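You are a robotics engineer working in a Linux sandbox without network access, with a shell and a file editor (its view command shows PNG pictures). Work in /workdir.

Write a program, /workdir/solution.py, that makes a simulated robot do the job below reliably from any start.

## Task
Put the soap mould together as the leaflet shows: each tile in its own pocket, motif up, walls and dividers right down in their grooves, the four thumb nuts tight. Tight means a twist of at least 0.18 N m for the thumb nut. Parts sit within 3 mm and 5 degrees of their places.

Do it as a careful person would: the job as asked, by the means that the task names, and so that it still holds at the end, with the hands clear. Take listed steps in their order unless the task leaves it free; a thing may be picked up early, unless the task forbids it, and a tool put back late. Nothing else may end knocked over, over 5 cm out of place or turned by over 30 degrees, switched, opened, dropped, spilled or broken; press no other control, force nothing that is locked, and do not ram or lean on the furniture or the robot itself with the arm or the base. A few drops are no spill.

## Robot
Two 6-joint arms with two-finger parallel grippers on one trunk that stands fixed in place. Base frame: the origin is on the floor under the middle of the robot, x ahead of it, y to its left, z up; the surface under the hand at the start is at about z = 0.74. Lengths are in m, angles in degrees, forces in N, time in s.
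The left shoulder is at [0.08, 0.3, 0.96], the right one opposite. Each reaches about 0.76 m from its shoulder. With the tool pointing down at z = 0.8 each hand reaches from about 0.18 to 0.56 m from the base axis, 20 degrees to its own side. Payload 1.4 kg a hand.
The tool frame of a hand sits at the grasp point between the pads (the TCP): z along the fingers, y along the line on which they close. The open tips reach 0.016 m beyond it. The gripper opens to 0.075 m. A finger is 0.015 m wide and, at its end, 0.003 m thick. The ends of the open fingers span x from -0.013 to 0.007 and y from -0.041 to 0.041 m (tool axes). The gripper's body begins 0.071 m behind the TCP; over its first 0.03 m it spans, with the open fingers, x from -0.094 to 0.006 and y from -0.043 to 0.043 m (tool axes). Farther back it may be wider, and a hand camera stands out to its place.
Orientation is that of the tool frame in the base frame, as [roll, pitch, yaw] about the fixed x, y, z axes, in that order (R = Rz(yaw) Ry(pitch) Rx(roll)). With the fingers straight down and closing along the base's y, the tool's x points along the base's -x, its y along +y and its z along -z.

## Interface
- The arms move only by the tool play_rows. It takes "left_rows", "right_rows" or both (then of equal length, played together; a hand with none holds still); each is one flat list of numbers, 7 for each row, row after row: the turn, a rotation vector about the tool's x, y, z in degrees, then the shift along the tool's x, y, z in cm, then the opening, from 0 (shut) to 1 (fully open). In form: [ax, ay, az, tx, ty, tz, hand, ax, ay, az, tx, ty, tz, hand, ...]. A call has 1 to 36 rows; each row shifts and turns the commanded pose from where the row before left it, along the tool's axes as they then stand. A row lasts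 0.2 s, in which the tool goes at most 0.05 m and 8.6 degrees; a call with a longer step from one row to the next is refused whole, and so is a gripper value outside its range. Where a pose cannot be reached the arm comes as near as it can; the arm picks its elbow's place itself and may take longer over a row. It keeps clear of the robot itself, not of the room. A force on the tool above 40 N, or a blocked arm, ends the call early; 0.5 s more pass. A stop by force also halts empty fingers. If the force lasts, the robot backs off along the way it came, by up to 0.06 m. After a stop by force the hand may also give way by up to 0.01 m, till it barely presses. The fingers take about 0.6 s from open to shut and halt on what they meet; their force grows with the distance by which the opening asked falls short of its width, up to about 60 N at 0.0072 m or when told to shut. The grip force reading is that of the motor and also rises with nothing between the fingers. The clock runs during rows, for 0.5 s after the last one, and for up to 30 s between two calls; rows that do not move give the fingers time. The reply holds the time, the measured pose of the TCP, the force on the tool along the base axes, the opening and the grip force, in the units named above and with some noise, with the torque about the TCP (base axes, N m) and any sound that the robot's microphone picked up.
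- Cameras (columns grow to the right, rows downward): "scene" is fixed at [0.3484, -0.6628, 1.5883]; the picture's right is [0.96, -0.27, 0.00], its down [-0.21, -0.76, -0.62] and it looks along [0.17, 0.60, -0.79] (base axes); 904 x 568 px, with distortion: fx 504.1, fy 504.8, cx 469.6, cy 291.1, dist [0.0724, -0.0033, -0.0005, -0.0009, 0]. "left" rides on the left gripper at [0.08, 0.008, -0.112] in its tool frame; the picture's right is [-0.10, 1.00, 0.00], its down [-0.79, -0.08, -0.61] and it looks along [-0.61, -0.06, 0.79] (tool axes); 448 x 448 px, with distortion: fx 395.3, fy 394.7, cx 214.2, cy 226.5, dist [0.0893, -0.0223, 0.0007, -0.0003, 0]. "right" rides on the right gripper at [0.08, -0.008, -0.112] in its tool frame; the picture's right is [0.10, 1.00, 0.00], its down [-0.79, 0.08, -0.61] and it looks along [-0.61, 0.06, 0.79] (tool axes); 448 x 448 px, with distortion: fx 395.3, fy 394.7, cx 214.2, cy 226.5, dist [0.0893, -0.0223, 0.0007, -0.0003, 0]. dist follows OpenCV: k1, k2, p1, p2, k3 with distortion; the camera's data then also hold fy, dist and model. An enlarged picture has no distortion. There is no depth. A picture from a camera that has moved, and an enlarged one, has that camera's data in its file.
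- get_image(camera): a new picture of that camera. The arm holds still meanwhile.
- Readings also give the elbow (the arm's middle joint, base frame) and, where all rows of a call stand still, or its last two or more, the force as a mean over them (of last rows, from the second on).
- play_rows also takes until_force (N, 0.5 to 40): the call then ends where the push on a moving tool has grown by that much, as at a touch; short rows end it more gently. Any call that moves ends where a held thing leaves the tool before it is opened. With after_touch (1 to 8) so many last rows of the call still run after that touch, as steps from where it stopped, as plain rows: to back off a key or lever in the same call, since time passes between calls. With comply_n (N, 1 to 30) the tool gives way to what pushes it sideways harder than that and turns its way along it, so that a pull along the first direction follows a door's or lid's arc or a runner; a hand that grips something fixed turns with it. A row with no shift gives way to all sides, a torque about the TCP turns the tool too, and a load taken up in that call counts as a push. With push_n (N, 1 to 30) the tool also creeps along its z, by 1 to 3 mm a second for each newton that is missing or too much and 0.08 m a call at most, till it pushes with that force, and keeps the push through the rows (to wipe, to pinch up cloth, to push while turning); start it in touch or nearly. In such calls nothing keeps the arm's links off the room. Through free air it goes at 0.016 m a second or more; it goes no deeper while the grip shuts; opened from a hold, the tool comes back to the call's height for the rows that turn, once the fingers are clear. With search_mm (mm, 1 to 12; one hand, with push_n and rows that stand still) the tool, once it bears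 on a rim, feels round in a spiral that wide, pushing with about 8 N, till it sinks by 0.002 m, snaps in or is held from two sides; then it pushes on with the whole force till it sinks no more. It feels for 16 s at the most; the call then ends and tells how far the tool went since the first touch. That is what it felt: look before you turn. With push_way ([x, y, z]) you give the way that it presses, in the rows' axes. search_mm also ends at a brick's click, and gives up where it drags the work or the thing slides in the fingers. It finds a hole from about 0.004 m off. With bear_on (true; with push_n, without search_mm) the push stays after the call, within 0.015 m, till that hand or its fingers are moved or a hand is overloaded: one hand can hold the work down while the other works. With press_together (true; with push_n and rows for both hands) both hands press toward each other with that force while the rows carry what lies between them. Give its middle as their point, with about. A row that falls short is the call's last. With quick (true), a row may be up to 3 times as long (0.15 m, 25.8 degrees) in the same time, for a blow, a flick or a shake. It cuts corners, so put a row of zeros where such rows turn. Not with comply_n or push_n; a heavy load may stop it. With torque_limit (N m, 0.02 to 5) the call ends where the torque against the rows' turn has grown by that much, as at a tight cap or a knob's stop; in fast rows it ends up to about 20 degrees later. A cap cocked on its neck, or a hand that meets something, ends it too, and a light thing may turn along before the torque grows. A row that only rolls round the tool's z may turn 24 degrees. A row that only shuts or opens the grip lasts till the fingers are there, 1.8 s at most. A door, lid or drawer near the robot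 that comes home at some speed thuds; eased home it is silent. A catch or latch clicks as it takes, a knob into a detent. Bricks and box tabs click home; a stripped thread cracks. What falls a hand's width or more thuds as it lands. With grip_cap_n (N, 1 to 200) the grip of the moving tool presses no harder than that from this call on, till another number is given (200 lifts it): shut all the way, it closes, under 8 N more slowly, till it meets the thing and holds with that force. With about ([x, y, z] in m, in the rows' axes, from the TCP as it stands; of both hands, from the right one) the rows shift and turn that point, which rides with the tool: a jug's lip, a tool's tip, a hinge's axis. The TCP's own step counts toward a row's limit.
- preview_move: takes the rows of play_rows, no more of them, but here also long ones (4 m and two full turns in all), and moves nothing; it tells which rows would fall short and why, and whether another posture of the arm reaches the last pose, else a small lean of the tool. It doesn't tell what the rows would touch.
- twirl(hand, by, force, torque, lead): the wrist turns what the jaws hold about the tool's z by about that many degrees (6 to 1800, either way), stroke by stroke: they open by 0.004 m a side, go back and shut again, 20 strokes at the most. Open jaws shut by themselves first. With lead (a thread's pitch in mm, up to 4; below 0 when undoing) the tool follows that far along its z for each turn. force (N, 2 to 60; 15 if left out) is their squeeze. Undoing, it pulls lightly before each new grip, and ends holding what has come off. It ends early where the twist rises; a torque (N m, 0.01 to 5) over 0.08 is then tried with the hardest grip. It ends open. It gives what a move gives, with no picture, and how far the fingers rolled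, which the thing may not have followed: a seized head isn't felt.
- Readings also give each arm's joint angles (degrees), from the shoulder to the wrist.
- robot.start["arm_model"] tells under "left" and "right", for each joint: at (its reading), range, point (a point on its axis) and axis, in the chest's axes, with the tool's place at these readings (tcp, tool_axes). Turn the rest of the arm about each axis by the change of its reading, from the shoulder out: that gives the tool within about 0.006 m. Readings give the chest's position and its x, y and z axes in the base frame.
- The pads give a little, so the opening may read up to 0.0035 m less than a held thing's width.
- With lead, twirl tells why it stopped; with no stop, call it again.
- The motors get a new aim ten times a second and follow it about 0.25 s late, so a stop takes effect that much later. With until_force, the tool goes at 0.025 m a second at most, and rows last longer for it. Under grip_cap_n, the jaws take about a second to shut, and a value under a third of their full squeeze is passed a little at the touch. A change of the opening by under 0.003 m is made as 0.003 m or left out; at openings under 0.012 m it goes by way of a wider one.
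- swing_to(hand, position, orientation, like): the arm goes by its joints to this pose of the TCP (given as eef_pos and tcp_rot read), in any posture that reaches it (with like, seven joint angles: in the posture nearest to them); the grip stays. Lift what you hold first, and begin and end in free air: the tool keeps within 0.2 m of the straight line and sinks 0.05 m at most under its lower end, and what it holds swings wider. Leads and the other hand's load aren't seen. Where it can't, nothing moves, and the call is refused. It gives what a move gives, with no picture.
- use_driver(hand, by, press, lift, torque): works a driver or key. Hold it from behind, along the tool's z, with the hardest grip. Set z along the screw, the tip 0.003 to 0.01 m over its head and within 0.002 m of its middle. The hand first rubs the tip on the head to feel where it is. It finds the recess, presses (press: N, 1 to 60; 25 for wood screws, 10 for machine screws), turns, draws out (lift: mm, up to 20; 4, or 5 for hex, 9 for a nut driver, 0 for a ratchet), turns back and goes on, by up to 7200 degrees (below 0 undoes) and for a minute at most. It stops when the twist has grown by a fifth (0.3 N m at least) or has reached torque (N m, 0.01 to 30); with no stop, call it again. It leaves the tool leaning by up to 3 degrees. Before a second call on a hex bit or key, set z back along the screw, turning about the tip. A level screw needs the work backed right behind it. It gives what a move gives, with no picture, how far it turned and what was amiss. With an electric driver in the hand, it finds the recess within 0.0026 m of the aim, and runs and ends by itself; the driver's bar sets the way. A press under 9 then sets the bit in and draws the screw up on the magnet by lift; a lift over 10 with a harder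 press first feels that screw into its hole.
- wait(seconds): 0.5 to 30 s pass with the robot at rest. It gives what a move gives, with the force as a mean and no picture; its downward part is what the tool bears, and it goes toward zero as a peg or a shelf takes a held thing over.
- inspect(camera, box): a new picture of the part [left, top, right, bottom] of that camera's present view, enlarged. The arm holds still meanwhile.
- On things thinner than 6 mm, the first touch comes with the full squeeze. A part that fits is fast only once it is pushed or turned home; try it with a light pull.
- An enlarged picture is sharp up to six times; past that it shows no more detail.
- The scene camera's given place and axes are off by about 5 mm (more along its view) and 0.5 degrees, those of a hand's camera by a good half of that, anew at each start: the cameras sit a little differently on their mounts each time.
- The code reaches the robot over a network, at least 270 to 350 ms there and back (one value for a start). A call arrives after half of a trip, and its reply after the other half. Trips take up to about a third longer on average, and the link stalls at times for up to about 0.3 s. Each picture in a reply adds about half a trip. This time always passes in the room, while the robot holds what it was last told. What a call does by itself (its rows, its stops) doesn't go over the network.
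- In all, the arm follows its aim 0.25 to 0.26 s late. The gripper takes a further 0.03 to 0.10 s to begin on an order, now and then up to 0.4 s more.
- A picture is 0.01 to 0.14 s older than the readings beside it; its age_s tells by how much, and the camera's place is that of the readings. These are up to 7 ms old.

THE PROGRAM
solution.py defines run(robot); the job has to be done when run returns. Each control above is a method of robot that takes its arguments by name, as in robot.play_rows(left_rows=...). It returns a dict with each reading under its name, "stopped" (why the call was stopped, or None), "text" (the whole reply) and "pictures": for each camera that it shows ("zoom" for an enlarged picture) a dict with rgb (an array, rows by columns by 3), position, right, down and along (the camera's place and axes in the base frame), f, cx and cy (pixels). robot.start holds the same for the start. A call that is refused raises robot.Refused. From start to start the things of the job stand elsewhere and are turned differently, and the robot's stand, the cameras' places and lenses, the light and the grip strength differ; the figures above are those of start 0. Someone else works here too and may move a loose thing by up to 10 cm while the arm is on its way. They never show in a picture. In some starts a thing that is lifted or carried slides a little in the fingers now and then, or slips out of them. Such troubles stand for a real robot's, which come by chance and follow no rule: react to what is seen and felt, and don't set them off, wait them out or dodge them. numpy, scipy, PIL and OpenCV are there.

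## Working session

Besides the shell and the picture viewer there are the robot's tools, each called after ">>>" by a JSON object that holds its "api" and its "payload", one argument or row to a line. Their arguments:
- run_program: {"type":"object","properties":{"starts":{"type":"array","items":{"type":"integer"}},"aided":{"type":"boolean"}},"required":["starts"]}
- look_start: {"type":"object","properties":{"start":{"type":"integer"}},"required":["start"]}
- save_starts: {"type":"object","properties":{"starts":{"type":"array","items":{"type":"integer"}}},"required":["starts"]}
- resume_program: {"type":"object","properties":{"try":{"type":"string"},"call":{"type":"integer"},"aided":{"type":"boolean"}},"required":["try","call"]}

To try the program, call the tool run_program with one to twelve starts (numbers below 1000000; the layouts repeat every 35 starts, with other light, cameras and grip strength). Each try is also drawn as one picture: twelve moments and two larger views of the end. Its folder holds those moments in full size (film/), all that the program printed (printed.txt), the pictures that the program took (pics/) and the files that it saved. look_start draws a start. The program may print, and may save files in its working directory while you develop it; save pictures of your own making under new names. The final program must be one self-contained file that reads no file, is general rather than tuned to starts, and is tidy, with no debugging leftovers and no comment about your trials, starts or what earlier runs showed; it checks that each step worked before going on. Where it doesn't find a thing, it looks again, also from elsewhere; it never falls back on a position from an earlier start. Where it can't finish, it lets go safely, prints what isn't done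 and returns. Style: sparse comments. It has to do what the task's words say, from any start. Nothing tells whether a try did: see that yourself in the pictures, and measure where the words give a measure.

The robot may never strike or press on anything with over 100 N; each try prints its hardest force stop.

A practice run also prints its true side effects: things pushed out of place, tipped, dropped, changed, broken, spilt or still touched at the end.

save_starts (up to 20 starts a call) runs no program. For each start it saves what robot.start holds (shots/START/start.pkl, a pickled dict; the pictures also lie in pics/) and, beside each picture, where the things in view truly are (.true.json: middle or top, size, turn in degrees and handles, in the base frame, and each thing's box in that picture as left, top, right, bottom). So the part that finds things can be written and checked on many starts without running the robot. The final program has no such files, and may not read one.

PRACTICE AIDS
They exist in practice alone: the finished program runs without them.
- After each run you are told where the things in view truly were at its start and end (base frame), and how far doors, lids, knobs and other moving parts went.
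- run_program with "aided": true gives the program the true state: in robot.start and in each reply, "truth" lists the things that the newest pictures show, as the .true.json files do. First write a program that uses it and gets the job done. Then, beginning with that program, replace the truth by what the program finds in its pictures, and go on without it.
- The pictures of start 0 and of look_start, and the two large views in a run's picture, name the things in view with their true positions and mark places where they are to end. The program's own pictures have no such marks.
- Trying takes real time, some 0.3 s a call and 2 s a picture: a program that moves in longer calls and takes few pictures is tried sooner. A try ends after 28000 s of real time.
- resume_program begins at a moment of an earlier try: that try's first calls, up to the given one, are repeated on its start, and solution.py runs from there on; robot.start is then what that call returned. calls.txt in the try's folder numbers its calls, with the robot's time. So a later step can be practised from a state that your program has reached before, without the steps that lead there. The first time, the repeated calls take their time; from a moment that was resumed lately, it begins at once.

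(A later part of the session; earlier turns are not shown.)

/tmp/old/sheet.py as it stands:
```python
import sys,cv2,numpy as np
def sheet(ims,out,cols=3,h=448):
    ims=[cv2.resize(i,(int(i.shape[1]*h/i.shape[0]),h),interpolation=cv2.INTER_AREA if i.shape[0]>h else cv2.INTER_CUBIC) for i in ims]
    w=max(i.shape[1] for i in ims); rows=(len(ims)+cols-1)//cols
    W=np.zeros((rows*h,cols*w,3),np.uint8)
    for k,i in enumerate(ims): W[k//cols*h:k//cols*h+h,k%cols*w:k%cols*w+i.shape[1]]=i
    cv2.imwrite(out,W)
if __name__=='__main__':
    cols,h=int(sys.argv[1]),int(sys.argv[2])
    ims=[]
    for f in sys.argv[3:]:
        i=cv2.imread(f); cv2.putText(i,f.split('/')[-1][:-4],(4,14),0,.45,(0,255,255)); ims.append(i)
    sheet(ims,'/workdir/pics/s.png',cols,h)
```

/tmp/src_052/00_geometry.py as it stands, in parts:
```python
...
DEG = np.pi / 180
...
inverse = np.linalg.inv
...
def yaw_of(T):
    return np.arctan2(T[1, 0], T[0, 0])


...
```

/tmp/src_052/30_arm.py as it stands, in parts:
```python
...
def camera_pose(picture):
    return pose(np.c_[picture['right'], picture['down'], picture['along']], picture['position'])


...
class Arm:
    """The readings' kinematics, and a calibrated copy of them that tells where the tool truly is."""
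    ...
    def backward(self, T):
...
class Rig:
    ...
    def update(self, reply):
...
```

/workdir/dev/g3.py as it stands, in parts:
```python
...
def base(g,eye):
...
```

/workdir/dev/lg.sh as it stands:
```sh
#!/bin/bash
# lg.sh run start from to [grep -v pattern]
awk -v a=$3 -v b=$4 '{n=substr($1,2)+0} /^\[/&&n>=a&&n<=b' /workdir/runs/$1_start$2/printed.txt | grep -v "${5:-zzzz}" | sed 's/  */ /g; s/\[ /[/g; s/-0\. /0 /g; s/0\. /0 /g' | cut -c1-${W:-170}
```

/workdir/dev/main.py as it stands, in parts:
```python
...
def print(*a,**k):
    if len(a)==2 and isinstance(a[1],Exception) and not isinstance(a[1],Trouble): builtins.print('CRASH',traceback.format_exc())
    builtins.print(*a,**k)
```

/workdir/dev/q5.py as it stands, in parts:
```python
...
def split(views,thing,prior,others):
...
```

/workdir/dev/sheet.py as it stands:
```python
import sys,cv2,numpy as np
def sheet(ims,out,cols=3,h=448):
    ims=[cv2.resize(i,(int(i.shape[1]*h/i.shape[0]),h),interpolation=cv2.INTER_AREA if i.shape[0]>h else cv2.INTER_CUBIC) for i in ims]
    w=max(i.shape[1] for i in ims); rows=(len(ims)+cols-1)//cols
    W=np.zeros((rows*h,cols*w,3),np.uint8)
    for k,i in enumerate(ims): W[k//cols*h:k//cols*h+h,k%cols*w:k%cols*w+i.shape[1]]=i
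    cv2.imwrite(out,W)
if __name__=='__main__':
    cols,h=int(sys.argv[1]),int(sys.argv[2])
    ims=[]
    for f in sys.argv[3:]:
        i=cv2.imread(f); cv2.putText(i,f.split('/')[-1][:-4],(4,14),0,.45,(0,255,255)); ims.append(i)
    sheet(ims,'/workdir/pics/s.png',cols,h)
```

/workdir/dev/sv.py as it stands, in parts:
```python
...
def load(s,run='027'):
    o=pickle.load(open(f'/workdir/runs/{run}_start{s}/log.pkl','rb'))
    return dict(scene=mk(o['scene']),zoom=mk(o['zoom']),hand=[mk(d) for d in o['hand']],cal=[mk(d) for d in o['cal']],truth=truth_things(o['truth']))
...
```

```bash
cd /workdir && W=170 bash dev/lg.sh 052 209 700 1141 'TEXT\|misfit\|twist' | grep -v 'fit watch' | head -120
```

```text
[701 1685s] STOPPED play_rows stopped in row 8 (left hand): the torque grew by the amount asked; the commanded pose is now the measured one
[704 1690s] > return_rack
[704 1690s] > pick left nut(0.495,0.400,0.740,28) cost 0.3 lean 0 tilt 15 at -2 open 42
[706 1693s] fit sight 0.84/167 rack 0.94/106 [0 0.9 0 0 0 -0.2]|nut 0.68/61 [0.5 -0.3 0 0 0 0.3] [-0.1 0.2 -1.3 0 0.4 0 ]
[708 1695s] fit sight 0.82/154 rack 0.95/91 [0 0.3 0 0 0 0.4]|nut 0.65/63 [0.7 0.9 0 0 0 0 ] [0 -0.6 -0.9 0 0.3 0 ]
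[713 1699s] > place left slot nut (0.104,0.084,0.086,0)
[731 1741s] > lose nut(0.537,0.105,0.827,-5)
[731 1741s] !! in place the nut is not where it should be
[731 1741s] > recover
[732 1742s] > search
[740 1760s] found nut(0.395,0.186,0.755,-0) LOST []
[740 1760s] > return_rack
[740 1760s] > scrutinise nut(0.395,0.186,0.755,-0)
[749 1775s] > pick right nut(0.354,-0.156,0.740,-68) cost 0.0 lean 0 tilt 5 at -0 open 42
[752 1780s] fit sight 0.75/116 nut 0.79/64 [-1. -0.1 0 0 0 0.3]|nut 0.70/51 [-0.2 -0.7 0 0 0 0 ] [-0.1 0.1 0.2 0 0 0 ]
[754 1782s] fit sight 0.73/114 nut 0.77/63 [-0.3 0 0 0 0 0 ]|nut 0.68/51 [-0.3 0.4 0 0 0 0 ] [-0.1 -0.2 0.4 0 0 0 ]
[759 1786s] > place right slot nut (-0.104,-0.084,0.086,0)
[776 1818s] > tighten slot nut
[779 1822s] fit follow_nut 0.57/491 base 0.21/17 [-1. 0.6 0 0 0 0.2] [0.1 0 -0.6 0.1 0 0 ]
[784 1837s] fit follow_nut 0.50/536 base 0.94/50 [1.2 -1.6 0 0 0 -0.3] [-0.1 -0.1 0.8 0.1 0 0 ]
[788 1852s] fit follow_nut 0.51/537 base 0.95/50 [0.7 0 0 0 0 -0.1] [0 0 0.2 0.1 0 0 ]
[791 1865s] fit follow_nut 0.54/528 base 0.89/48 [-1.2 0.7 0 0 0 0.5] [0.1 0 -0.1 0.2 0.1 0 ]
[794 1880s] fit follow_nut 0.54/527 base 0.83/49 [-0.3 0.3 0 0 0 0.1] [0 0 0.2 0 0 0 ]
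[797 1893s] fit follow_nut 0.54/536 base 0.89/50 [0.5 -0.2 0 0 0 -0.2] [0 0 0 0 0 -0.]
[800 1906s] fit follow_nut 0.55/525 base 0.85/51 [-0.4 -0.2 0 0 0 -0.1] [0 0 -0.3 0.2 0 0 ]
[803 1921s] fit follow_nut 0.54/523 base 0.87/49 [0.2 0.6 0 0 0 0.1] [0 0 0.8 0 0 0 ]
[806 1938s] fit follow_nut 0.53/521 base 0.85/51 [0.2 0.2 0 0 0 0 ] [0 0 -0.2 0 0 0 ]
[809 1953s] fit follow_nut 0.56/525 base 0.85/49 [0 -0.1 0 0 0 0.1] [0 0 0 0 0 0.]
[819 2014s] fit follow_nut 0.59/517 base 0.86/49 [-0.2 0.4 0 0 0 0 ] [0 0 -0.2 0 0 0 ]
[829 2070s] fit follow_nut 0.59/519 base 0.86/49 [0 -0.1 0 0 0 0 ] [0 0 0.1 0.1 0 0 ]
[831 2084s] STOPPED play_rows stopped in row 8 (right hand): the torque grew by the amount asked; the commanded pose is now the measured one
[834 2088s] > return_rack
[834 2089s] > pick right nut(0.411,-0.149,0.740,0) cost 1.0 lean 0 tilt 25 at -3 open 42
[836 2092s] fit sight 0.72/212 base 0.70/95 [-0.5 -1.4 0 0 0 -2. ]|nut 0.72/62 [0.8 -0.7 0 0 0 -0.1] [0 0.3 0.6 -0.1 0.4 0 ]
[838 2094s] fit sight 0.74/191 base 0.71/90 [-0.4 0.2 0 0 0 -0.2]|nut 0.67/63 [0 0.2 0 0 0 0 ] [-0.2 -0.2 -0.4 0 0.1 0 ]
[842 2098s] > place right slot nut (0.104,-0.084,0.086,0)
[859 2136s] > tighten slot nut
[862 2141s] fit follow_nut 0.58/905 base 0.59/87 [1. 3. 0 0 0 0.1] [2.6 0 4.2 -0.3 -0.1 0.2]
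[868 2154s] fit follow_nut 0.63/814 base 0.72/125 [1.1 -2.6 0 0 0 -0.7] [-0.1 0 0.1 -0.1 -0.3 0.1]
[872 2165s] fit follow_nut 0.68/810 base 0.76/142 [-2. -1.3 0 0 0 -0.4] [-0.6 -0.1 -1. 0.1 -0.1 -0.1]
[876 2177s] fit follow_nut 0.67/826 base 0.73/157 [-0.2 -0.3 0 0 0 0.1] [0.3 0 0.6 0 0 0 ]
[880 2189s] fit follow_nut 0.68/828 base 0.76/154 [-0.4 0.3 0 0 0 -0.2] [-0.5 0 -0.9 0.1 -0.1 0 ]
[884 2200s] fit follow_nut 0.68/817 base 0.75/168 [0.9 0.2 0 0 0 0 ] [0.3 0.1 0.6 -0.1 0.1 0.1]
[887 2214s] fit follow_nut 0.68/822 base 0.78/165 [-0.2 0 0 0 0 0 ] [0 0 -0.1 0 -0.1 0 ]
[890 2227s] fit follow_nut 0.67/818 base 0.78/168 [0 0 0 0 0 -0.] [-0.2 0 -0.3 0 0.1 0 ]
[893 2239s] fit follow_nut 0.68/806 base 0.78/170 [0.4 0.3 0 0 0 0 ] [1.2 0 2.1 -0.3 0.1 0.2]
[896 2250s] fit follow_nut 0.67/820 base 0.75/160 [0.2 -0.2 0 0 0 0 ] [-1.1 0 -1.9 0.3 -0.1 -0.1]
[900 2265s] fit follow_nut 0.67/810 base 0.79/165 [-0.8 -0.4 0 0 0 -0.1] [-0.6 -0.1 -1. 0.1 -0.1 0 ]
[904 2279s] fit follow_nut 0.69/807 base 0.79/175 [0.6 0.2 0 0 0 0.1] [0.2 0 0.3 0 0 0 ]
[907 2292s] fit follow_nut 0.69/808 base 0.78/159 [-0.2 0.6 0 0 0 0.1] [0.2 0 0.3 -0.1 0 0 ]
[911 2307s] fit follow_nut 0.69/805 base 0.78/167 [-0.5 -0.6 0 0 0 -0.1] [-0.4 0 -0.6 0.1 0 0 ]
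[914 2325s] fit follow_nut 0.66/801 base 0.77/176 [-0.4 0.2 0 0 0 -0.1] [0.5 0 0.8 -0.1 0 0.1]
[917 2342s] fit follow_nut 0.70/800 base 0.78/178 [1.2 0.4 0 0 0 -0.1] [0.3 0.1 0.6 -0.3 0.2 0.1]
[926 2398s] fit follow_nut 0.68/789 base 0.77/164 [-1. -0.6 0 0 0 0 ] [-0.5 -0.1 -0.8 0.3 -0.1 -0.2]
[936 2451s] fit follow_nut 0.68/813 base 0.75/161 [0.4 0.4 0 0 0 0 ] [-0.1 0 -0.2 0 0 0 ]
[945 2502s] fit follow_nut 0.68/794 base 0.77/176 [-0.1 0.3 0 0 0 0 ] [0.9 0 1.5 -0.2 0.1 0.1]
[955 2552s] fit follow_nut 0.69/800 base 0.73/145 [-1. -0.8 0 0 0 0 ] [-1.4 -0.1 -2.3 0.3 -0.1 -0.2]
[964 2606s] fit follow_nut 0.68/788 base 0.77/173 [0.2 0.2 0 0 0 -0.1] [0.1 0 0.1 0.1 0 0 ]
[971 2650s] > return_rack
[971 2650s] > bring nut(0.392,0.186,0.755,-0) slot nut
[971 2650s] > draw_near nut(0.392,0.186,0.755,-0)
[971 2650s] > stand_up nut(0.392,0.186,0.755,-0)
[971 2651s] > pick left nut(0.392,0.186,0.755,-0) cost 4.2 lean 0 tilt 155 at 5 open 42
[974 2656s] fit sight 0.82/136 base 0.83/73 [0.1 -1.4 0 0 0 0 ]|nut 0.79/50 [-0.3 0.7 0 0 0 0.2] [-0.1 0.4 0.1 0.3 0.1 0.1]
[976 2658s] fit sight 0.83/134 base 0.85/72 [0.1 -1.1 0 0 0 -0.2]|nut 0.80/50 [-0.7 0.5 0 0 0 0.1] [-0.3 0.6 -0.4 0.4 0.1 0.2]
[982 2663s] > put_down left (0.477,0.216,0.757,-44)
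[988 2675s] > lose nut(0.477,0.217,0.757,-44)
[988 2675s] > search
[994 2689s] found nut(0.421,0.092,0.825,174) LOST []
[994 2689s] > return_rack
[994 2689s] > scrutinise nut(0.421,0.092,0.825,174)
[1004 2710s] > lose nut(0.418,0.088,0.817,175)
[1004 2710s] !! in scrutinise the nut is not where it seemed to be
[1004 2710s] > recover
[1004 2710s] > search
[1011 2728s] found nut(0.475,0.223,0.752,45) LOST []
[1011 2728s] > return_rack
[1011 2728s] > scrutinise nut(0.475,0.223,0.752,45)
[1020 2746s] > bring nut(0.471,0.220,0.752,50) slot nut
[1020 2746s] > draw_near nut(0.471,0.220,0.752,50)
[1020 2746s] > stand_up nut(0.471,0.220,0.752,50)
[1020 2746s] > pick left nut(0.471,0.220,0.752,50) cost 0.5 lean 0 tilt 90 at -2 open 33
[1022 2752s] fit sight 0.76/182 rack 0.78/142 [-1.1 -0.3 0 0 0 -0.1]|nut 0.70/40 [0.4 0 0.7 0 -2. 0 ] [0.3 -0.1 0 -0.3 -0.2 0.1]
[1028 2757s] > put_down left (0.442,0.300,0.752,2)
[1033 2771s] > lose nut(0.443,0.300,0.752,2)
[1033 2771s] > search
[1039 2781s] found nut(0.444,0.299,0.752,4) LOST []
[1039 2781s] > return_rack
[1039 2781s] > scrutinise nut(0.444,0.299,0.752,4)
[1048 2796s] > bring nut(0.444,0.300,0.752,3) slot nut
[1048 2796s] > draw_near nut(0.444,0.300,0.752,3)
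[1048 2796s] > stand_up nut(0.444,0.300,0.752,3)
[1048 2796s] > pick left nut(0.444,0.300,0.752,3) cost 5.5 lean 0 tilt 55 at -0 open 35
[1050 2800s] fit sight 0.81/165 rack 0.90/118 [-0.2 -0.6 0 0 0 0.1]|nut 0.58/47 [-1.6 0 0.1 0 0.6 0 ] [0.7 0.2 -1.2 0.3 0.3 0.2]
[1054 2803s] > put_down left (0.403,0.242,0.741,38)
[1060 2816s] fit sight 0.79/187 rack 0.81/121 [0.4 2.5 0 0 0 -0.7]|nut 0.75/66 [0.2 -1. 0 0 0 -0.1] [-0.1 -0.1 -1.1 -0.2 0.1 0 ]
[1060 2816s] > return_rack
[1060 2816s] > pick left nut(0.407,0.240,0.740,37) cost 1.1 lean 0 tilt 15 at -1 open 42
[1062 2818s] fit sight 0.77/141 rack 0.85/77 [-0.4 -2.3 0 0 0 0.6]|nut 0.67/64 [0.7 1.2 0 0 0 0 ] [-0.9 -0.3 -1.1 -0.1 0 0.1]
[1067 2822s] > place left slot nut (0.104,0.084,0.086,20)
[1081 2852s] > tighten slot nut
[1084 2857s] fit follow_nut 0.72/266 base 0.96/1 [0 1. 0 0 0 -0.7] [-0.6 0 -1. 0.2 0.1 -0.1]
[1089 2874s] fit follow_nut 0.85/458 base 0.67/2 [1.3 -2.1 0 0 0 1.1] [-0.4 0.1 -0.4 0.3 0.2 -0.2]
[1092 2886s] fit follow_nut 0.84/458 base 0.59/2 [0.3 0 0 0 0 0.2] [0.1 0 0.2 0.1 0.1 -0.1]
[1095 2898s] fit follow_nut 0.85/462 base 0.95/1 [-0.1 -0.8 0 0 0 -0.1] [0.3 0 0.5 0 0.1 0 ]
[1098 2910s] fit follow_nut 0.83/460 base 0.83/1 [0.1 0.1 0 0 0 0.1] [0 0 0 0 0.1 0 ]
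[1101 2923s] fit follow_nut 0.83/464 base 0.98/1 [-0.5 0 0 0 0 -0.1] [0 0 0 0.1 0 -0.1]
[1104 2936s] fit follow_nut 0.82/463 base 1.00/0 [0.2 0.4 0 0 0 0 ] [-0.1 0 -0.1 0 0 0 ]
[1107 2949s] fit follow_nut 0.85/467 base 0.91/0 [0.1 -0.2 0 0 0 0.1] [0.4 0 0.6 -0.1 0.1 0.1]
[1110 2959s] fit follow_nut 0.85/461 base 0.96/0 [0 0.2 0 0 0 0 ] [-0.2 0 -0.3 0.1 0 -0.1]
[1113 2973s] fit follow_nut 0.84/466 base 0.99/0 [0.2 0.5 0 0 0 0 ] [0 0 -0.1 0 0 0 ]
[1116 2985s] fit follow_nut 0.82/466 base 0.99/0 [-0.2 -0.4 0 0 0 0 ] [-0.1 0 -0.1 0 0 0 ]
[1119 3000s] fit follow_nut 0.85/463 base 0.00/0 [-0.4 0.5 0 0 0 -0.2] [0.3 0 0.3 0 0 0 ]
[1122 3022s] fit follow_nut 0.72/541 base 0.00/0 [2.5 1.5 0 0 0 0.2] [-0.1 0.1 -0.4 -0.6 0.3 0.4]
[1124 3035s] !! in tighten the fingers do not get round the nut
[1124 3035s] > recover
[1125 3038s] > search
[1133 3051s] > lose base(0.428,0.028,0.740,-6)
[1141 3080s] found LOST []
[1141 3080s] > arrange
```

```bash
cd /workdir && W=200 bash dev/lg.sh 052 209 1113 1141 | head -50; grep -n 'drag_base\|base_target' runs/052_start209/printed.txt | head -5; sed -n 1113,1126p runs/052_start209/calls.txt | cut -c1-200
```

```text
[1113 2973s] fit follow_nut 0.84/466 base 0.99/0 [0.2 0.5 0 0 0 0 ] [0 0 -0.1 0 0 0 ]
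[1114 2980s] twist True 12 [0.09, -0.02, 0.05] w 24.5 11.4
[1116 2985s] fit follow_nut 0.82/466 base 0.99/0 [-0.2 -0.4 0 0 0 0 ] [-0.1 0 -0.1 0 0 0 ]
[1117 2993s] twist True 12 [0.0, -0.14, 0.02] w 25.0 13.3
[1119 3000s] fit follow_nut 0.85/463 base 0.00/0 [-0.4 0.5 0 0 0 -0.2] [0.3 0 0.3 0 0 0 ]
[1120 3009s] twist True 12 [-0.03, -0.11, 0.06] w 24.5 12.9
[1122 3022s] fit follow_nut 0.72/541 base 0.00/0 [2.5 1.5 0 0 0 0.2] [-0.1 0.1 -0.4 -0.6 0.3 0.4]
[1124 3035s] !! in tighten the fingers do not get round the nut
[1124 3035s] > recover
[1125 3038s] > search
[1133 3051s] > lose base(0.428,0.028,0.740,-6)
[1141 3080s] found LOST []
[1141 3080s] > arrange
[1141 3080s] > drag_base (0.425,0.065,0.740,-12)
[1141 3080s] !! in drag_base the hands cannot take hold of the base
[1141 3080s] > recover
[1141 3080s] > arrange
[1141 3080s] > drag_base (0.423,0.089,0.740,-23)
[1141 3080s] !! in drag_base the hands cannot take hold of the base
[1141 3080s] > recover
[1141 3080s] > arrange
[1141 3080s] > drag_base (0.428,0.088,0.740,-16)
[1141 3080s] !! in drag_base the hands cannot take hold of the base
[1141 3080s] > recover
[1141 3080s] > arrange
[1141 3080s] > drag_base (0.419,0.082,0.740,-22)
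[1141 3080s] !! in drag_base the hands cannot take hold of the base
[1141 3080s] > recover
[1141 3080s] > arrange
[1141 3080s] > drag_base (0.419,0.070,0.740,-17)
[1141 3080s] !! in drag_base the hands cannot take hold of the base
[1141 3080s] > recover
[1141 3080s] > arrange
[1141 3080s] > drag_base (0.416,0.059,0.740,-15)
[1141 3080s] !! in drag_base the hands cannot take hold of the base
[1141 3080s] > recover
[1141 3080s] > arrange
[1141 3080s] > drag_base (0.419,0.083,0.740,-22)
[1141 3080s] !! in drag_base the hands cannot take hold of the base
[1141 3080s] > recover
[1141 3080s] > arrange
[1141 3080s] > drag_base (0.427,0.079,0.740,-12)
[1141 3080s] !! in drag_base the hands cannot take hold of the base
[1141 3080s] > recover
40:[115 301s] > drag_base (0.428,0.029,0.740,-6)
602:[1141 3080s] > drag_base (0.425,0.065,0.740,-12)
603:[1141 3080s] !! in drag_base the hands cannot take hold of the base
607:[1141 3080s] > drag_base (0.423,0.089,0.740,-23)
608:[1141 3080s] !! in drag_base the hands cannot take hold of the base
1113 2189.3 s get_image
1114 2193.3 s play_rows
1115 2196.5 s play_rows
1116 2196.8 s get_image
1117 2200.9 s play_rows
1118 2204.2 s play_rows
1119 2204.5 s get_image
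1120 2208.5 s play_rows
1121 2211.9 s play_rows
1122 2212.3 s get_image
1123 2214.1 s play_rows
1124 2215.2 s play_rows
1125 2216.7 s play_rows
1126 2221.3 s play_rows
```

```bash
cd /workdir && W=190 bash dev/lg.sh 052 206 900 1000 'misfit' | grep -v 'fit watch' | head -70
```

```text
[901 2174s] fit follow_nut 0.78/430 base 0.10/2 [-0.2 0.9 0 0 0 -0.2] [0.1 0 0.1 -0.1 -0.1 0.1]
[903 2181s] twist True 12 [0.12, 0.09, 0.05] w 25.0 13.4
[905 2185s] fit follow_nut 0.78/443 base 0.07/2 [-1. 0.2 0 0 0 -0.1] [-0.5 0 -0.6 0 0 0 ]
[907 2191s] twist True 12 [0.08, 0.11, 0.09] w 24.0 13.3
[909 2194s] fit follow_nut 0.78/436 base 0.16/1 [-0.2 -0.1 0 0 0 -0.1] [-0.2 0 -0.2 0 0 0 ]
[910 2201s] twist True 12 [0.1, 0.09, 0.03] w 25.2 14.8
[912 2204s] fit follow_nut 0.78/447 base 0.10/1 [-0.1 -0.2 0 0 0 0 ] [0 0 0 0.1 -0.1 0 ]
[913 2211s] twist True 12 [0.14, 0.04, 0.08] w 24.0 11.8
[915 2214s] fit follow_nut 0.78/440 base 0.25/1 [0.7 0.2 0 0 0 0.1] [0.4 0 0.5 -0.1 0.1 0.1]
[916 2220s] twist True 12 [0.05, -0.04, 0.04] w 24.8 13.0
[918 2226s] fit follow_nut 0.78/439 base 0.06/1 [-0.7 0.1 0 0 0 -0.1] [-0.4 0 -0.6 0 -0.1 0 ]
[919 2232s] twist True 12 [0.04, 0.12, 0.08] w 24.2 12.2
[921 2236s] fit follow_nut 0.78/440 base 0.59/1 [0.2 -0.1 0 0 0 0.1] [0.3 0 0.4 0 0.1 0 ]
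[922 2243s] twist True 12 [0.13, 0.1, 0.08] w 24.8 13.6
[924 2247s] fit follow_nut 0.79/442 base 0.10/0 [0.3 0 0 0 0 0.1] [0 0 0 0 0 -0.]
[925 2253s] twist True 12 [0.06, 0.1, 0.0] w 24.6 13.3
[927 2257s] fit follow_nut 0.76/447 base 0.04/1 [0.1 0.7 0 0 0 0 ] [-0.4 0 -0.6 0.1 -0.1 -0.1]
[928 2263s] twist True 12 [0.09, -0.06, 0.07] w 24.6 14.0
[930 2268s] fit follow_nut 0.77/441 base 0.15/0 [-0.3 -1.1 0 0 0 -0.1] [0.3 0 0.6 -0.1 0.1 0.1]
[931 2276s] twist True 12 [0.02, -0.02, 0.07] w 24.4 14.1
[933 2282s] fit follow_nut 0.77/444 base 0.08/0 [0.1 0.4 0 0 0 0.1] [-0.1 0 -0.1 0 0 0 ]
[934 2288s] twist True 12 [0.08, 0.14, 0.09] w 24.8 14.2
[936 2292s] fit follow_nut 0.76/443 base 0.20/0 [-0.7 0 0 0 0 -0.2] [0.1 0 0.2 0 0 0 ]
[937 2298s] twist True 12 [0.08, 0.08, 0.06] w 24.8 13.9
[939 2303s] fit follow_nut 0.77/443 base 0.00/0 [0.3 0 0 0 0 0 ] [0.2 0 0.3 0 0 0 ]
[940 2310s] twist True 12 [0.09, 0.1, 0.07] w 24.6 14.9
[942 2315s] fit follow_nut 0.78/444 base 0.00/0 [0.7 -0.1 0 0 0 0.2] [-0.1 0 -0.2 0 0 0 ]
[943 2325s] twist True 12 [0.09, 0.1, 0.08] w 25.2 7.5
[945 2331s] fit follow_nut 0.67/434 base 0.00/0 [1.7 0.3 0 0 0 0.1] [-0.5 0 -0.8 0.2 0.1 -0.1]
[948 2343s] twist True 0.45 [-0.14, -0.22, 0.08] w 23.6 50.8
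[949 2351s] twist True 0.45 [0.23, -0.06, 0.02] w 23.6 50.9
[950 2357s] twist True 0.45 [0.04, -0.13, 0.03] w 23.6 51.5
[951 2363s] twist True 0.45 [0.22, -0.2, 0.03] w 23.6 50.9
[954 2372s] fit follow_nut 0.60/506 base 0.00/0 [3. 1.2 0 0 0 0.3] [0.1 0 -0.2 -0.2 0.1 0.1]
[956 2380s] !! in tighten the fingers do not get round the nut
[956 2380s] > recover
[957 2381s] > search
[965 2396s] found LOST []
[965 2396s] > tighten slot nut
[967 2400s] fit follow_nut 0.73/336 base 0.00/0 [5.5 3.1 0 0 0 0.4] [0.5 0 0.2 -0.1 0.1 0.1]
[971 2415s] twist True 0.45 [0.02, -0.21, 0.09] w 23.8 50.8
[972 2425s] twist True 0.45 [0.37, 0.04, 0.1] w 23.8 50.8
[973 2435s] twist True 0.45 [-0.1, -0.37, 0.03] w 23.8 50.8
[976 2443s] fit follow_nut 0.65/524 base 0.00/0 [0 -1.2 0 0 0 0 ] [0.3 0 0.9 -0.4 0.5 0.2]
[978 2450s] !! in tighten the fingers do not get round the nut
[978 2450s] > recover
[979 2451s] > search
[987 2467s] found LOST []
[987 2467s] > arrange
[987 2467s] > drag_base (0.431,-0.050,0.740,-2)
[989 2471s] fit sight 0.72/282 base 0.11/6 [2.6 0 0 0 0 0 ]|rack 0.00/0 [0 0 0 0 0 -0.] [0.4 -0.2 0.2 0.2 -0.2 -0.2]
[989 2471s] > lose base(0.474,-0.032,0.740,-4)
[989 2471s] !! in drag_base the base is not where it was
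[989 2471s] > recover
[990 2472s] > search
[998 2495s] found base(0.477,-0.031,0.740,-4) blue(0.531,-0.073,0.755,86) purple(0.417,-0.066,0.755,-94) teal(0.536,0.004,0.755,86) yellow(0.479,0.007,0.755,-94) pink(0.422,0.011,0.755,86) o
[998 2495s] > arrange
[998 2495s] > drag_base (0.445,-0.040,0.740,2)
[1000 2501s] fit sight 0.70/286 rack 0.00/0 [0 0 0 0 0 -0.]|base 0.13/6 [0.2 -1. 0 0 0 -0.1] [0.4 0.1 0.4 0.2 -0.1 -0.2]
[1000 2501s] > lose base(0.477,-0.031,0.740,-4)
[1000 2501s] !! in drag_base the base is not where it was
[1000 2501s] > recover
```

```bash
cd /workdir && ls runs/052_start209/pics | tail -32 | grep png | tr '\n' ' '; echo; cat dev/debug.py | head -80
```

```text
932_right.png 936_right.png 940_right.png 944_right.png 947_right.png 950_right.png 953_right.png 957_right.png 961_right.png 965_right.png 968_right.png 972_right.png 975_right.png 978_right.png 987_right.png 997_right.png 
# ======== development only
import pickle, time, os, traceback
np.set_printoptions(precision=2, suppress=True, linewidth=170)
DBG = dict(calls=0, fits=0, t0=time.time())
def say(*a): print(f"[{DBG['calls']} {time.time()-DBG['t0']:.0f}s]", *a, flush=True)
def tw(T): return to_twist(T)*[1e3,1e3,1e3,57.3,57.3,57.3]
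class Tap:
    def __init__(s, robot): s._r=robot; s.start=robot.start; s.Refused=robot.Refused; s.truth={}
    def __getattr__(s, name):
        def call(**k):
            r=getattr(s._r,name)(**k); DBG['calls']+=1
            if r.get('stopped'): say('STOPPED',name,r['stopped'])
            if name=='play_rows':
                L=[l for l in r['text'].split('\n') if l.strip() and not l.startswith(('left_','right_','chest','truth','t:'))]
                key=''.join(c for c in ' '.join(L) if not c.isdigit() and c not in '.-')
                DBG.setdefault('texts',{}); DBG['texts'][key]=DBG['texts'].get(key,0)+1
                if DBG['texts'][key]<=2 or any(w in key for w in('short','sound','thud','clear')): say('TEXT',L)
            if 'truth' in r: DBG['truth']=r['truth']
            return r
        return call
def overlay(view,edges):
    im=view.rgb[...,::-1].copy()
    for e in edges:
        if e.view is not view: continue
        for u,c,o in zip(e.uv,e.clear,e.offset):
            x,y=np.round(u).astype(int)
            if x>=0 and y>=0: im[y:y+2,x:x+2]=(255,0,255) if c>.2 and abs(o)<1 else (255,255,0)
    return im
_refine=Fit.refine
def refine(self,*a,**k):
    _refine(self,*a,**k)
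    import sys
    who=sys._getframe(1).f_code.co_name
    if who in DBG.get('quiet',()): return self
    DBG['fits']+=1; os.makedirs('fits',exist_ok=True)
    cv2.imwrite(f"fits/{DBG['calls']:04d}_{who}.jpg",np.hstack([cv2.resize(overlay(v,self.edges),None,fx=448/v.rgb.shape[0],fy=448/v.rgb.shape[0]) for v in self.views]))
    moved={n:tw(inverse(self.start[n])@n.T) for n in self.priors}
    main=[t for t in self.things if t in self.priors and (t.parent is None or not isinstance(t.parent,Thing))][:3]
    say(' fit',who,'%.2f/%d'%self.support(),'|'.join(f"{t.name} %.2f/%d {moved[t].round(1)}"%self.support(t) for t in main),*[moved[n].round(1) for n in moved if not isinstance(n,Thing)])
    return self
Fit.refine=refine
_play=Rig.play
def play(self,paths,**o):
    r=_play(self,paths,**o)
    if 'torque_limit' in o or o.get('grip_cap_n')==12:
        for arm in paths: say('  twist',*o.values(),self.reply[arm.name+'_moment'],'w %.1f'%(arm.opening*1e3),self.reply[arm.name+'_finger_force'])
    if 'push_n' in o or DBG.get('verbose'):
        for arm,p in paths.items(): say('  play',arm.name,len(p),'pos',arm.tool.T[:3,3]*1e3,'off',(arm.read[:3,3]-p[-1][:3,3])*1e3,(rotvec(arm.read[:3,:3]@p[-1][:3,:3].T)/DEG).round(1),'F',self.reply[arm.name+'_ft_force'],'w %.1f'%(arm.opening*1e3))
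    return r
Rig.play=play
def truth_things(truth):
    out=[]
    for t in truth:
        n=t['name']; kind={'mould base':'base','clamp bar':'bar','thumb nut':'nut'}.get(n,'tile' if 'tile' in n else n)
        out.append(Thing(kind,flat(*t['centre'][:2],t['foot_top_z'][0],(t['yaw']+90*(kind=='tile'))*DEG),n.split()[0] if kind=='tile' else kind))
    return out
def checkpoint(job):
    r=job.rig.robot; job.rig.robot=None; rep=job.rig.reply; job.rig.reply=None
    os.makedirs('ck',exist_ok=True); open(f"ck/{DBG['calls']}.pkl",'wb').write(dumps(job)); job.rig.robot=r; job.rig.reply=rep
import io
class _P(pickle.Pickler):
    def persistent_id(s,o):
        if isinstance(o,type) and o.__name__ in globals() and globals()[o.__name__] is o: return ('c',o.__name__)
        if isinstance(o,Shape): return ('s',[k for k,v in SHAPES.items() if v is o][0])
    def reducer_override(s,o):
        if not isinstance(o,type) and type(o).__name__ in globals() and globals()[type(o).__name__] is type(o) and hasattr(o,'__dict__'):
            import copyreg; return copyreg._reconstructor,(type(o),object,None),o.__dict__
        return NotImplemented
class _U(pickle.Unpickler):
    def persistent_load(s,p): return globals()[p[1]] if p[0]=='c' else SHAPES[p[1]]
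def dumps(o): b=io.BytesIO(); _P(b).dump(o); return b.getvalue()
def restore(path,robot):
    job=_U(open(path,'rb')).load(); job.rig.robot=robot
    for t in [job.base,job.rack]+job.parts: t.__dict__.setdefault('fallen',0)
    DBG['calls']=int(os.path.basename(path)[:-4])
    DECK.T = shift(*np.mean([apply(arm.links[0], arm.foot) - arm.foot for arm in job.rig.arms], 0)[:2], TABLE)
    if robot is not None and 'left_eef_pos' in robot.start: job.rig.update(robot.start)
    return job

def resume(robot):
```

```bash
cd /workdir && f=$(ls runs/052_start209/pics/*.png | sort -t/ -k4 -n | tail -17 | head -6); echo $f; python dev/sheet.py 4 400 runs/052_start209/fits/1119_follow_nut.jpg runs/052_start209/fits/1122_follow_nut.jpg runs/052_start206/fits/0942_follow_nut.jpg runs/052_start206/fits/0945_follow_nut.jpg runs/052_start206/fits/0954_follow_nut.jpg runs/052_start206/fits/0967_follow_nut.jpg runs/052_start206/fits/0976_follow_nut.jpg runs/052_start206/fits/0989_sight.jpg
```

```text
runs/052_start209/pics/1157_left.png runs/052_start209/pics/1160_left.png runs/052_start209/pics/1163_left.png runs/052_start209/pics/1166_left.png runs/052_start209/pics/1169_left.png runs/052_start209/pics/1172_left.png
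```

View /workdir/pics/s.png

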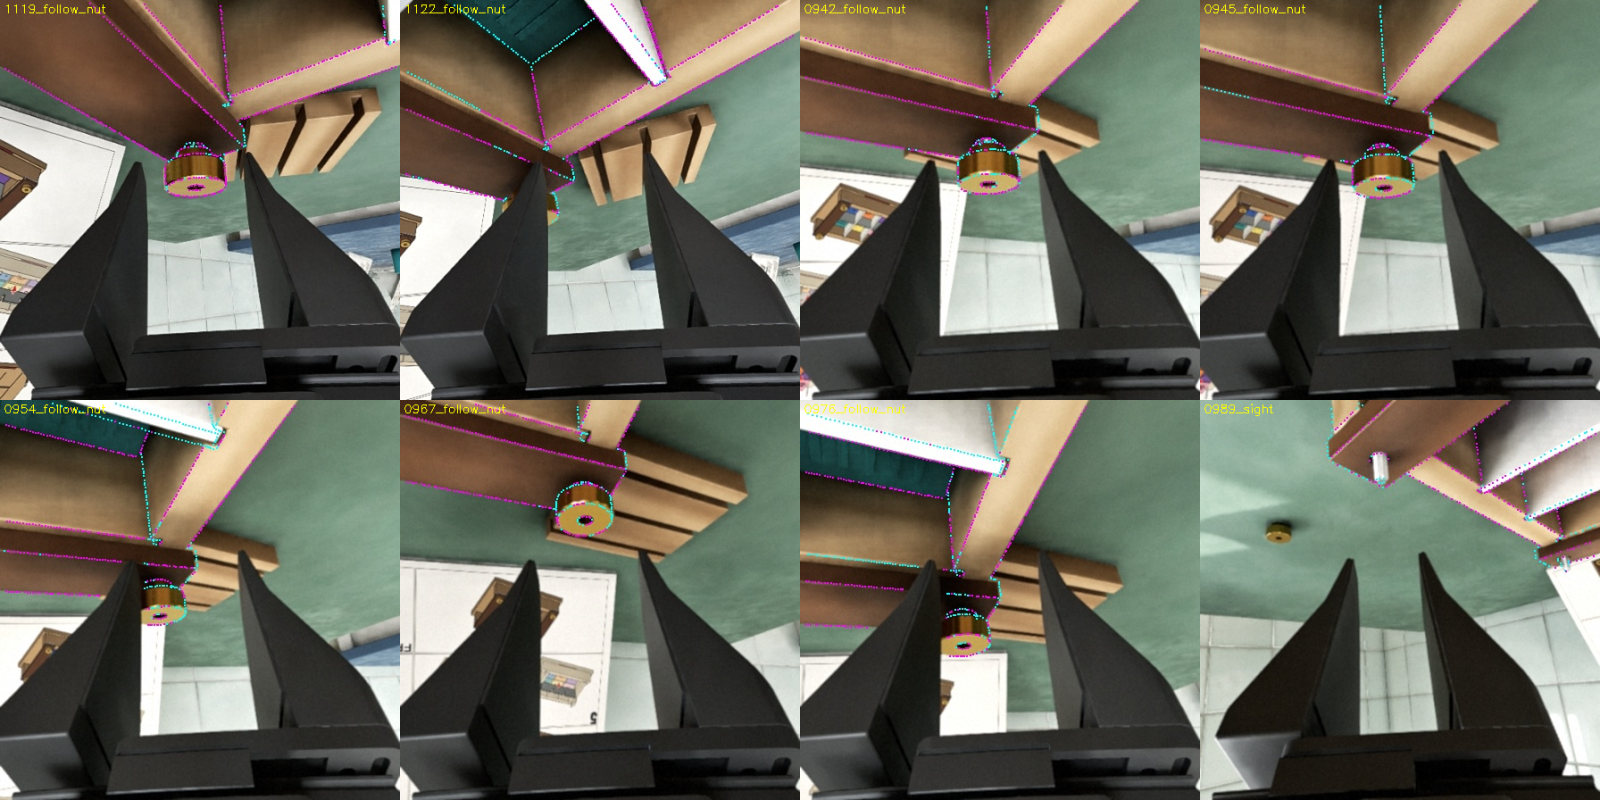

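```bash
cd /workdir && cat > dev/q30.py <<'E'
import sys,glob,json,os,numpy as np
exec(open('/workdir/dev/base.py').read()) if os.path.exists('/workdir/dev/base.py') else None
np.set_printoptions(precision=1,suppress=True,linewidth=170)
run,a,b,side=sys.argv[1],int(sys.argv[2]),int(sys.argv[3]),sys.argv[4]
ns={}; exec(''.join(open(f).read() for f in sorted(glob.glob('/workdir/src/*.py'))),ns); globals().update({k:v for k,v in ns.items() if k[0]!='_'})
arm=Arm(side)
for f in sorted(glob.glob(f'/workdir/runs/{run}/pics/*_{side}.json'),key=lambda f:int(os.path.basename(f).split('_')[0])):
    n=int(os.path.basename(f).split('_')[0])
    if a<=n<=b:
        d=json.load(open(f)); C=camera_pose(d); T=C@inverse(arm.camera.T)
        print(n,T[:3,3]*1e3,(T[:3,2]*57.3),'yaw %.1f'%(yaw_of(T)/DEG),arm.backward(T)/DEG)
E
python dev/q30.py 052_start209 1135 1182 left; ls runs/052_start206/pics/*_left.json | sed 's/.*\///' | sort -n | tail -60 | tr '\n' ' '; grep -n "def strokes" -A32 src/40_plan.py; grep -n "def nut_pose" -A8 src/40_plan.py
```

```text
778_left.json 782_left.json 804_left.json 823_left.json 826_left.json 829_left.json 833_left.json 836_left.json 839_left.json 842_left.json 845_left.json 849_left.json 862_left.json 865_left.json 868_left.json 872_left.json 939_left.json 942_left.json 945_left.json 949_left.json 953_left.json 958_left.json 963_left.json 967_left.json 971_left.json 974_left.json 977_left.json 980_left.json 983_left.json 986_left.json 989_left.json 992_left.json 996_left.json 999_left.json 1002_left.json 1005_left.json 1008_left.json 1017_left.json 1026_left.json 1028_left.json 1030_left.json 1040_left.json 1049_left.json 1051_left.json 1053_left.json 1062_left.json 1064_left.json 1074_left.json 1076_left.json 1085_left.json 1087_left.json 1096_left.json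 1098_left.json 1106_left.json 1108_left.json 1110_left.json 1119_left.json 1121_left.json 1130_left.json 1133_left.json 386:def strokes(arms, nut):
387-    """The arm and tilt that turn a nut farthest in one stroke; the headings at which strokes begin and end, and the hand comes down."""
388-    options = []
389-    for arm, tilt, bend in itertools.product(arms, np.array([0, 8, 15, 22, 30, 36]) * DEG, (8 * DEG, 14 * DEG)):
390-        yaws = np.angle(planar(nut.world)[0] - complex(*arm.foot[:2])) + np.arange(150, -150, -3) * DEG
391-        poses = np.array([nut_pose(nut, yaw, tilt) for yaw in yaws])
392-        q = arm.solve([poses, raised(poses, HOVER)])
393-        on, over = arm.ease(q)
394-        good = (on > 4 * DEG) & (q[0, :, 2] > STRAIGHTEST + bend) & off_deck(poses, 0.003)
395-        for fine, run in itertools.groupby(range(len(yaws)), good.__getitem__):
396-            run = list(run)
397-            entry = max(run[:len(run) // 2 + 1], key=lambda i: min(over[i], 5 * DEG))
398-            if fine and len(run) > 10 and over[entry] > -2 * DEG:
399-                worth = 3 * DEG * len(run) - 1.5 * tilt + 6 * bend + 0.3 * whim(nut)
400-                options.append((worth, arm, tilt, yaws[run[0]], yaws[run[-1]], yaws[entry]))
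401-    if not options:
402-        raise Trouble('no hand can turn a nut there')
403-    return max(options, key=lambda option: option[0])[1:]
404-
405-
406-# ---------------------------------------------------------------- moving things about on the table (places are complex numbers)
407-
408-def planar(T):
409-    return complex(T[0, 3], T[1, 3]), yaw_of(T)
410-
411-
412-def footprint(thing):
413-    F, size = stance(thing)
414-    return apply(F, grid((-size[0] / 2, size[0] / 2), (-size[1] / 2, size[1] / 2), (0, 0), step=0.012))[:, :2] @ (1, 1j)
415-
416-
417-def gaps(size, spots, yaws, things):
418-    """The gaps between each thing and a rectangle at each of these places."""
382:def nut_pose(nut, yaw, tilt):
383-    return tip_pose(yaw, tilt, nut.world[:3, 3] + UP * GRIPS['nut'][0] * MM, 0.006)
384-
385-
386-def strokes(arms, nut):
387-    """The arm and tilt that turn a nut farthest in one stroke; the headings at which strokes begin and end, and the hand comes down."""
388-    options = []
389-    for arm, tilt, bend in itertools.product(arms, np.array([0, 8, 15, 22, 30, 36]) * DEG, (8 * DEG, 14 * DEG)):
390-        yaws = np.angle(planar(nut.world)[0] - complex(*arm.foot[:2])) + np.arange(150, -150, -3) * DEG
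```

```bash
cd /workdir && ls runs/052_start209/pics/*_left.json | sed 's/.*\///' | sort -n | tail -22 | tr '\n' ' '; echo; python dev/q30.py 052_start209 1150 1200 left; python dev/q30.py 052_start206 939 1040 left
```

```text
1124_left.json 1126_left.json 1134_left.json 1137_left.json 1140_left.json 1144_left.json 1148_left.json 1154_left.json 1157_left.json 1160_left.json 1163_left.json 1166_left.json 1169_left.json 1172_left.json 1175_left.json 1178_left.json 1181_left.json 1184_left.json 1187_left.json 1196_left.json 1199_left.json 1207_left.json 
```

```bash
cd /workdir && cat runs/052_start209/pics/1187_left.json; python dev/q30.py 052_start209 1150 1200 left 2>&1 | tail; cat dev/q30.py | head -3; ls dev/base.py
```

```text
{"position": [0.4278, -0.0054, 0.8902], "right": [-0.764, 0.6138, 0.1989], "down": [0.3523, 0.1387, 0.9256], "along": [0.5405, 0.7772, -0.3223], "f": 395.3, "cx": 214.2, "cy": 226.5, "fy": 394.7, "dist": [0.0893, -0.0223, 0.0007, -0.0003, 0], "model": "radial", "age_s": 0.023}import sys,glob,json,os,numpy as np
exec(open('/workdir/dev/base.py').read()) if os.path.exists('/workdir/dev/base.py') else None
np.set_printoptions(precision=1,suppress=True,linewidth=170)ls: cannot access 'dev/base.py': No such file or directory
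```

```bash
cd /workdir && sed -i 's/^run,a,b,side=/RUN,A_,B_,side=/; s/{run}/{RUN}/; s/a<=n<=b/A_<=n<=B_/' dev/q30.py && python dev/q30.py 052_start209 1150 1200 left; python dev/q30.py 052_start206 939 1040 left
```

```text
1154 [535.4  98.2 847. ] [ 18.3  29.5 -45.6] yaw -121.7 [ 30.3  63.8  39.3  75.8 127.2  88.2]
1157 [535.2  98.1 846.9] [ 18.3  29.5 -45.6] yaw -122.0 [ 30.3  63.7  39.4  75.7 127.2  88. ]
1160 [533.5  99.  846.4] [ 18.2  30.  -45.3] yaw -121.9 [ 30.5  63.7  39.6  76.1 127.7  88.5]
1163 [535.   97.2 846.2] [ 17.9  29.6 -45.7] yaw -121.8 [ 30.4  64.7  37.5  77.1 127.1  88.5]
1166 [534.4  97.4 846.1] [ 18.5  29.9 -45.3] yaw -121.5 [ 30.6  63.7  39.7  75.7 127.8  88.7]
1169 [534.4  97.8 845.7] [ 18.4  29.7 -45.4] yaw -122.2 [ 30.5  63.6  39.9  75.4 127.6  88.1]
1172 [534.4  98.  843.9] [ 18.1  30.  -45.3] yaw -122.1 [ 30.5  64.5  38.7  76.3 127.7  88.5]
1175 [534.4  97.7 845.4] [ 18.2  29.8 -45.5] yaw -121.5 [ 30.5  63.9  39.4  75.9 127.5  88.8]
1178 [535.   99.1 843. ] [ 18.1  29.9 -45.4] yaw -122.2 [ 30.3  64.4  38.9  76.  127.6  88.1]
1181 [534.5  98.3 844.3] [ 18.3  29.9 -45.4] yaw -122.0 [ 30.5  63.9  39.7  75.6 127.7  88.3]
1184 [534.9  98.2 843.3] [ 18.1  29.7 -45.5] yaw -121.6 [ 30.4  64.   39.6  75.6 127.4  88.5]
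1187 [500.5 101.  841.2] [ 12.1  30.4 -47.1] yaw -129.6 [ 31.1  63.8  40.3  82.4 124.3  86.5]
1196 [ 480.8  121.4 1048.4] [ 13.8 -17.8 -52.7] yaw -86.9 [ 12.7  21.8  70.1  69.8  75.5 110.4]
1199 [504.9 126.  998.9] [ 24.2  10.7 -50.8] yaw 59.4 [ 34.1  31.   69.4  64.1 113.  -92.8]
939 [346.2  70.3 914.5] [ 42.2 -18.6 -34. ] yaw -131.8 [ 37.3  -9.9 148.8 -11.7 100.9  69.4]
942 [346.2  70.4 914.5] [ 42.2 -18.6 -34. ] yaw -131.8 [ 37.3  -9.9 148.8 -11.7 100.9  69.4]
945 [346.1  70.4 914.5] [ 42.2 -18.6 -34. ] yaw -131.8 [ 37.3  -9.9 148.8 -11.7 100.9  69.4]
949 [346.1  70.4 914.5] [ 42.2 -18.6 -34. ] yaw -131.8 [ 37.3  -9.9 148.8 -11.8 100.9  69.4]
953 [528.9  46.  877.9] [ 25.8  23.9 -45.3] yaw -144.2 [ 35.7  64.8  30.6  75.8 126.9  69.9]
958 [533.   51.6 850.6] [ 26.3  23.2 -45.3] yaw -145.2 [ 34.8  61.7  42.8  65.1 126.5  67.6]
963 [524.4  46.4 852.6] [ 26.6  23.2 -45.1] yaw -144.3 [ 35.9  59.7  46.2  64.1 126.9  69.4]
967 [523.7  46.  848.9] [ 26.3  22.9 -45.5] yaw -144.1 [ 35.8  59.7  46.9  63.5 126.4  69.5]
971 [522.4  47.7 848.6] [ 26.2  23.3 -45.3] yaw -144.5 [ 35.9  59.6  47.4  63.6 126.7  69.5]
974 [522.2  47.3 845.4] [ 26.   23.3 -45.4] yaw -143.9 [ 35.8  59.8  47.6  63.3 126.5  70. ]
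977 [521.8  47.5 846.9] [ 25.8  23.  -45.7] yaw -144.5 [ 35.7  59.6  47.4  63.5 126.1  69.4]
980 [524.2  47.4 846.5] [ 26.4  23.4 -45.1] yaw -144.1 [ 35.8  59.9  47.3  63.1 126.9  69.7]
983 [521.1  48.1 845. ] [ 26.   23.1 -45.5] yaw -144.5 [ 35.8  59.2  48.7  62.6 126.4  69.4]
986 [522.2  48.5 845.6] [ 26.1  23.2 -45.4] yaw -144.1 [ 35.7  59.3  48.4  62.8 126.5  69.7]
989 [523.7  47.2 845.6] [ 26.1  23.3 -45.4] yaw -144.0 [ 35.8  60.1  46.9  63.5 126.6  69.8]
992 [522.8  48.  845.1] [ 26.1  23.3 -45.4] yaw -144.5 [ 35.8  59.8  47.6  63.1 126.6  69.4]
996 [523.4  47.5 844. ] [ 26.1  23.2 -45.4] yaw -144.3 [ 35.7  59.9  47.7  62.8 126.5  69.5]
999 [521.7  47.4 842.5] [ 26.3  23.1 -45.4] yaw -144.2 [ 35.9  59.2  49.4  61.7 126.6  69.6]
1002 [522.3  46.9 844.2] [ 26.1  23.1 -45.4] yaw -144.2 [ 35.9  59.7  48.   62.8 126.5  69.7]
1005 [523.2  47.5 844.4] [ 26.1  23.3 -45.4] yaw -144.0 [ 35.8  60.   47.4  63.2 126.6  69.8]
1008 [522.3  48.3 842.6] [ 26.1  23.2 -45.5] yaw -144.3 [ 35.7  59.6  48.6  62.3 126.5  69.5]
1017 [501.   50.8 839.9] [ 21.8  23.4 -47.6] yaw -149.7 [ 36.1  60.3  47.   68.1 123.6  67.6]
1026 [ 539.9  117.7 1054.7] [ 25.3   5.  -51.2] yaw 53.5 [  31.1   38.5   44.2   76.8  107.6 -101.8]
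1028 [ 391.8   12.5 1035.8] [ 41.4  20.  -34.2] yaw 52.5 [ 62.1  32.2  73.5  71.6 143.3 -76.8]
1030 [541.5  53.  874.8] [ 25.3  16.6 -48.7] yaw -154.9 [ 32.3  62.3  35.   68.2 118.7  54.9]
1040 [513.6  53.9 831.4] [ 17.5  16.2 -52.1] yaw -156.6 [ 32.2  64.8  38.8  69.7 113.8  55.9]
```

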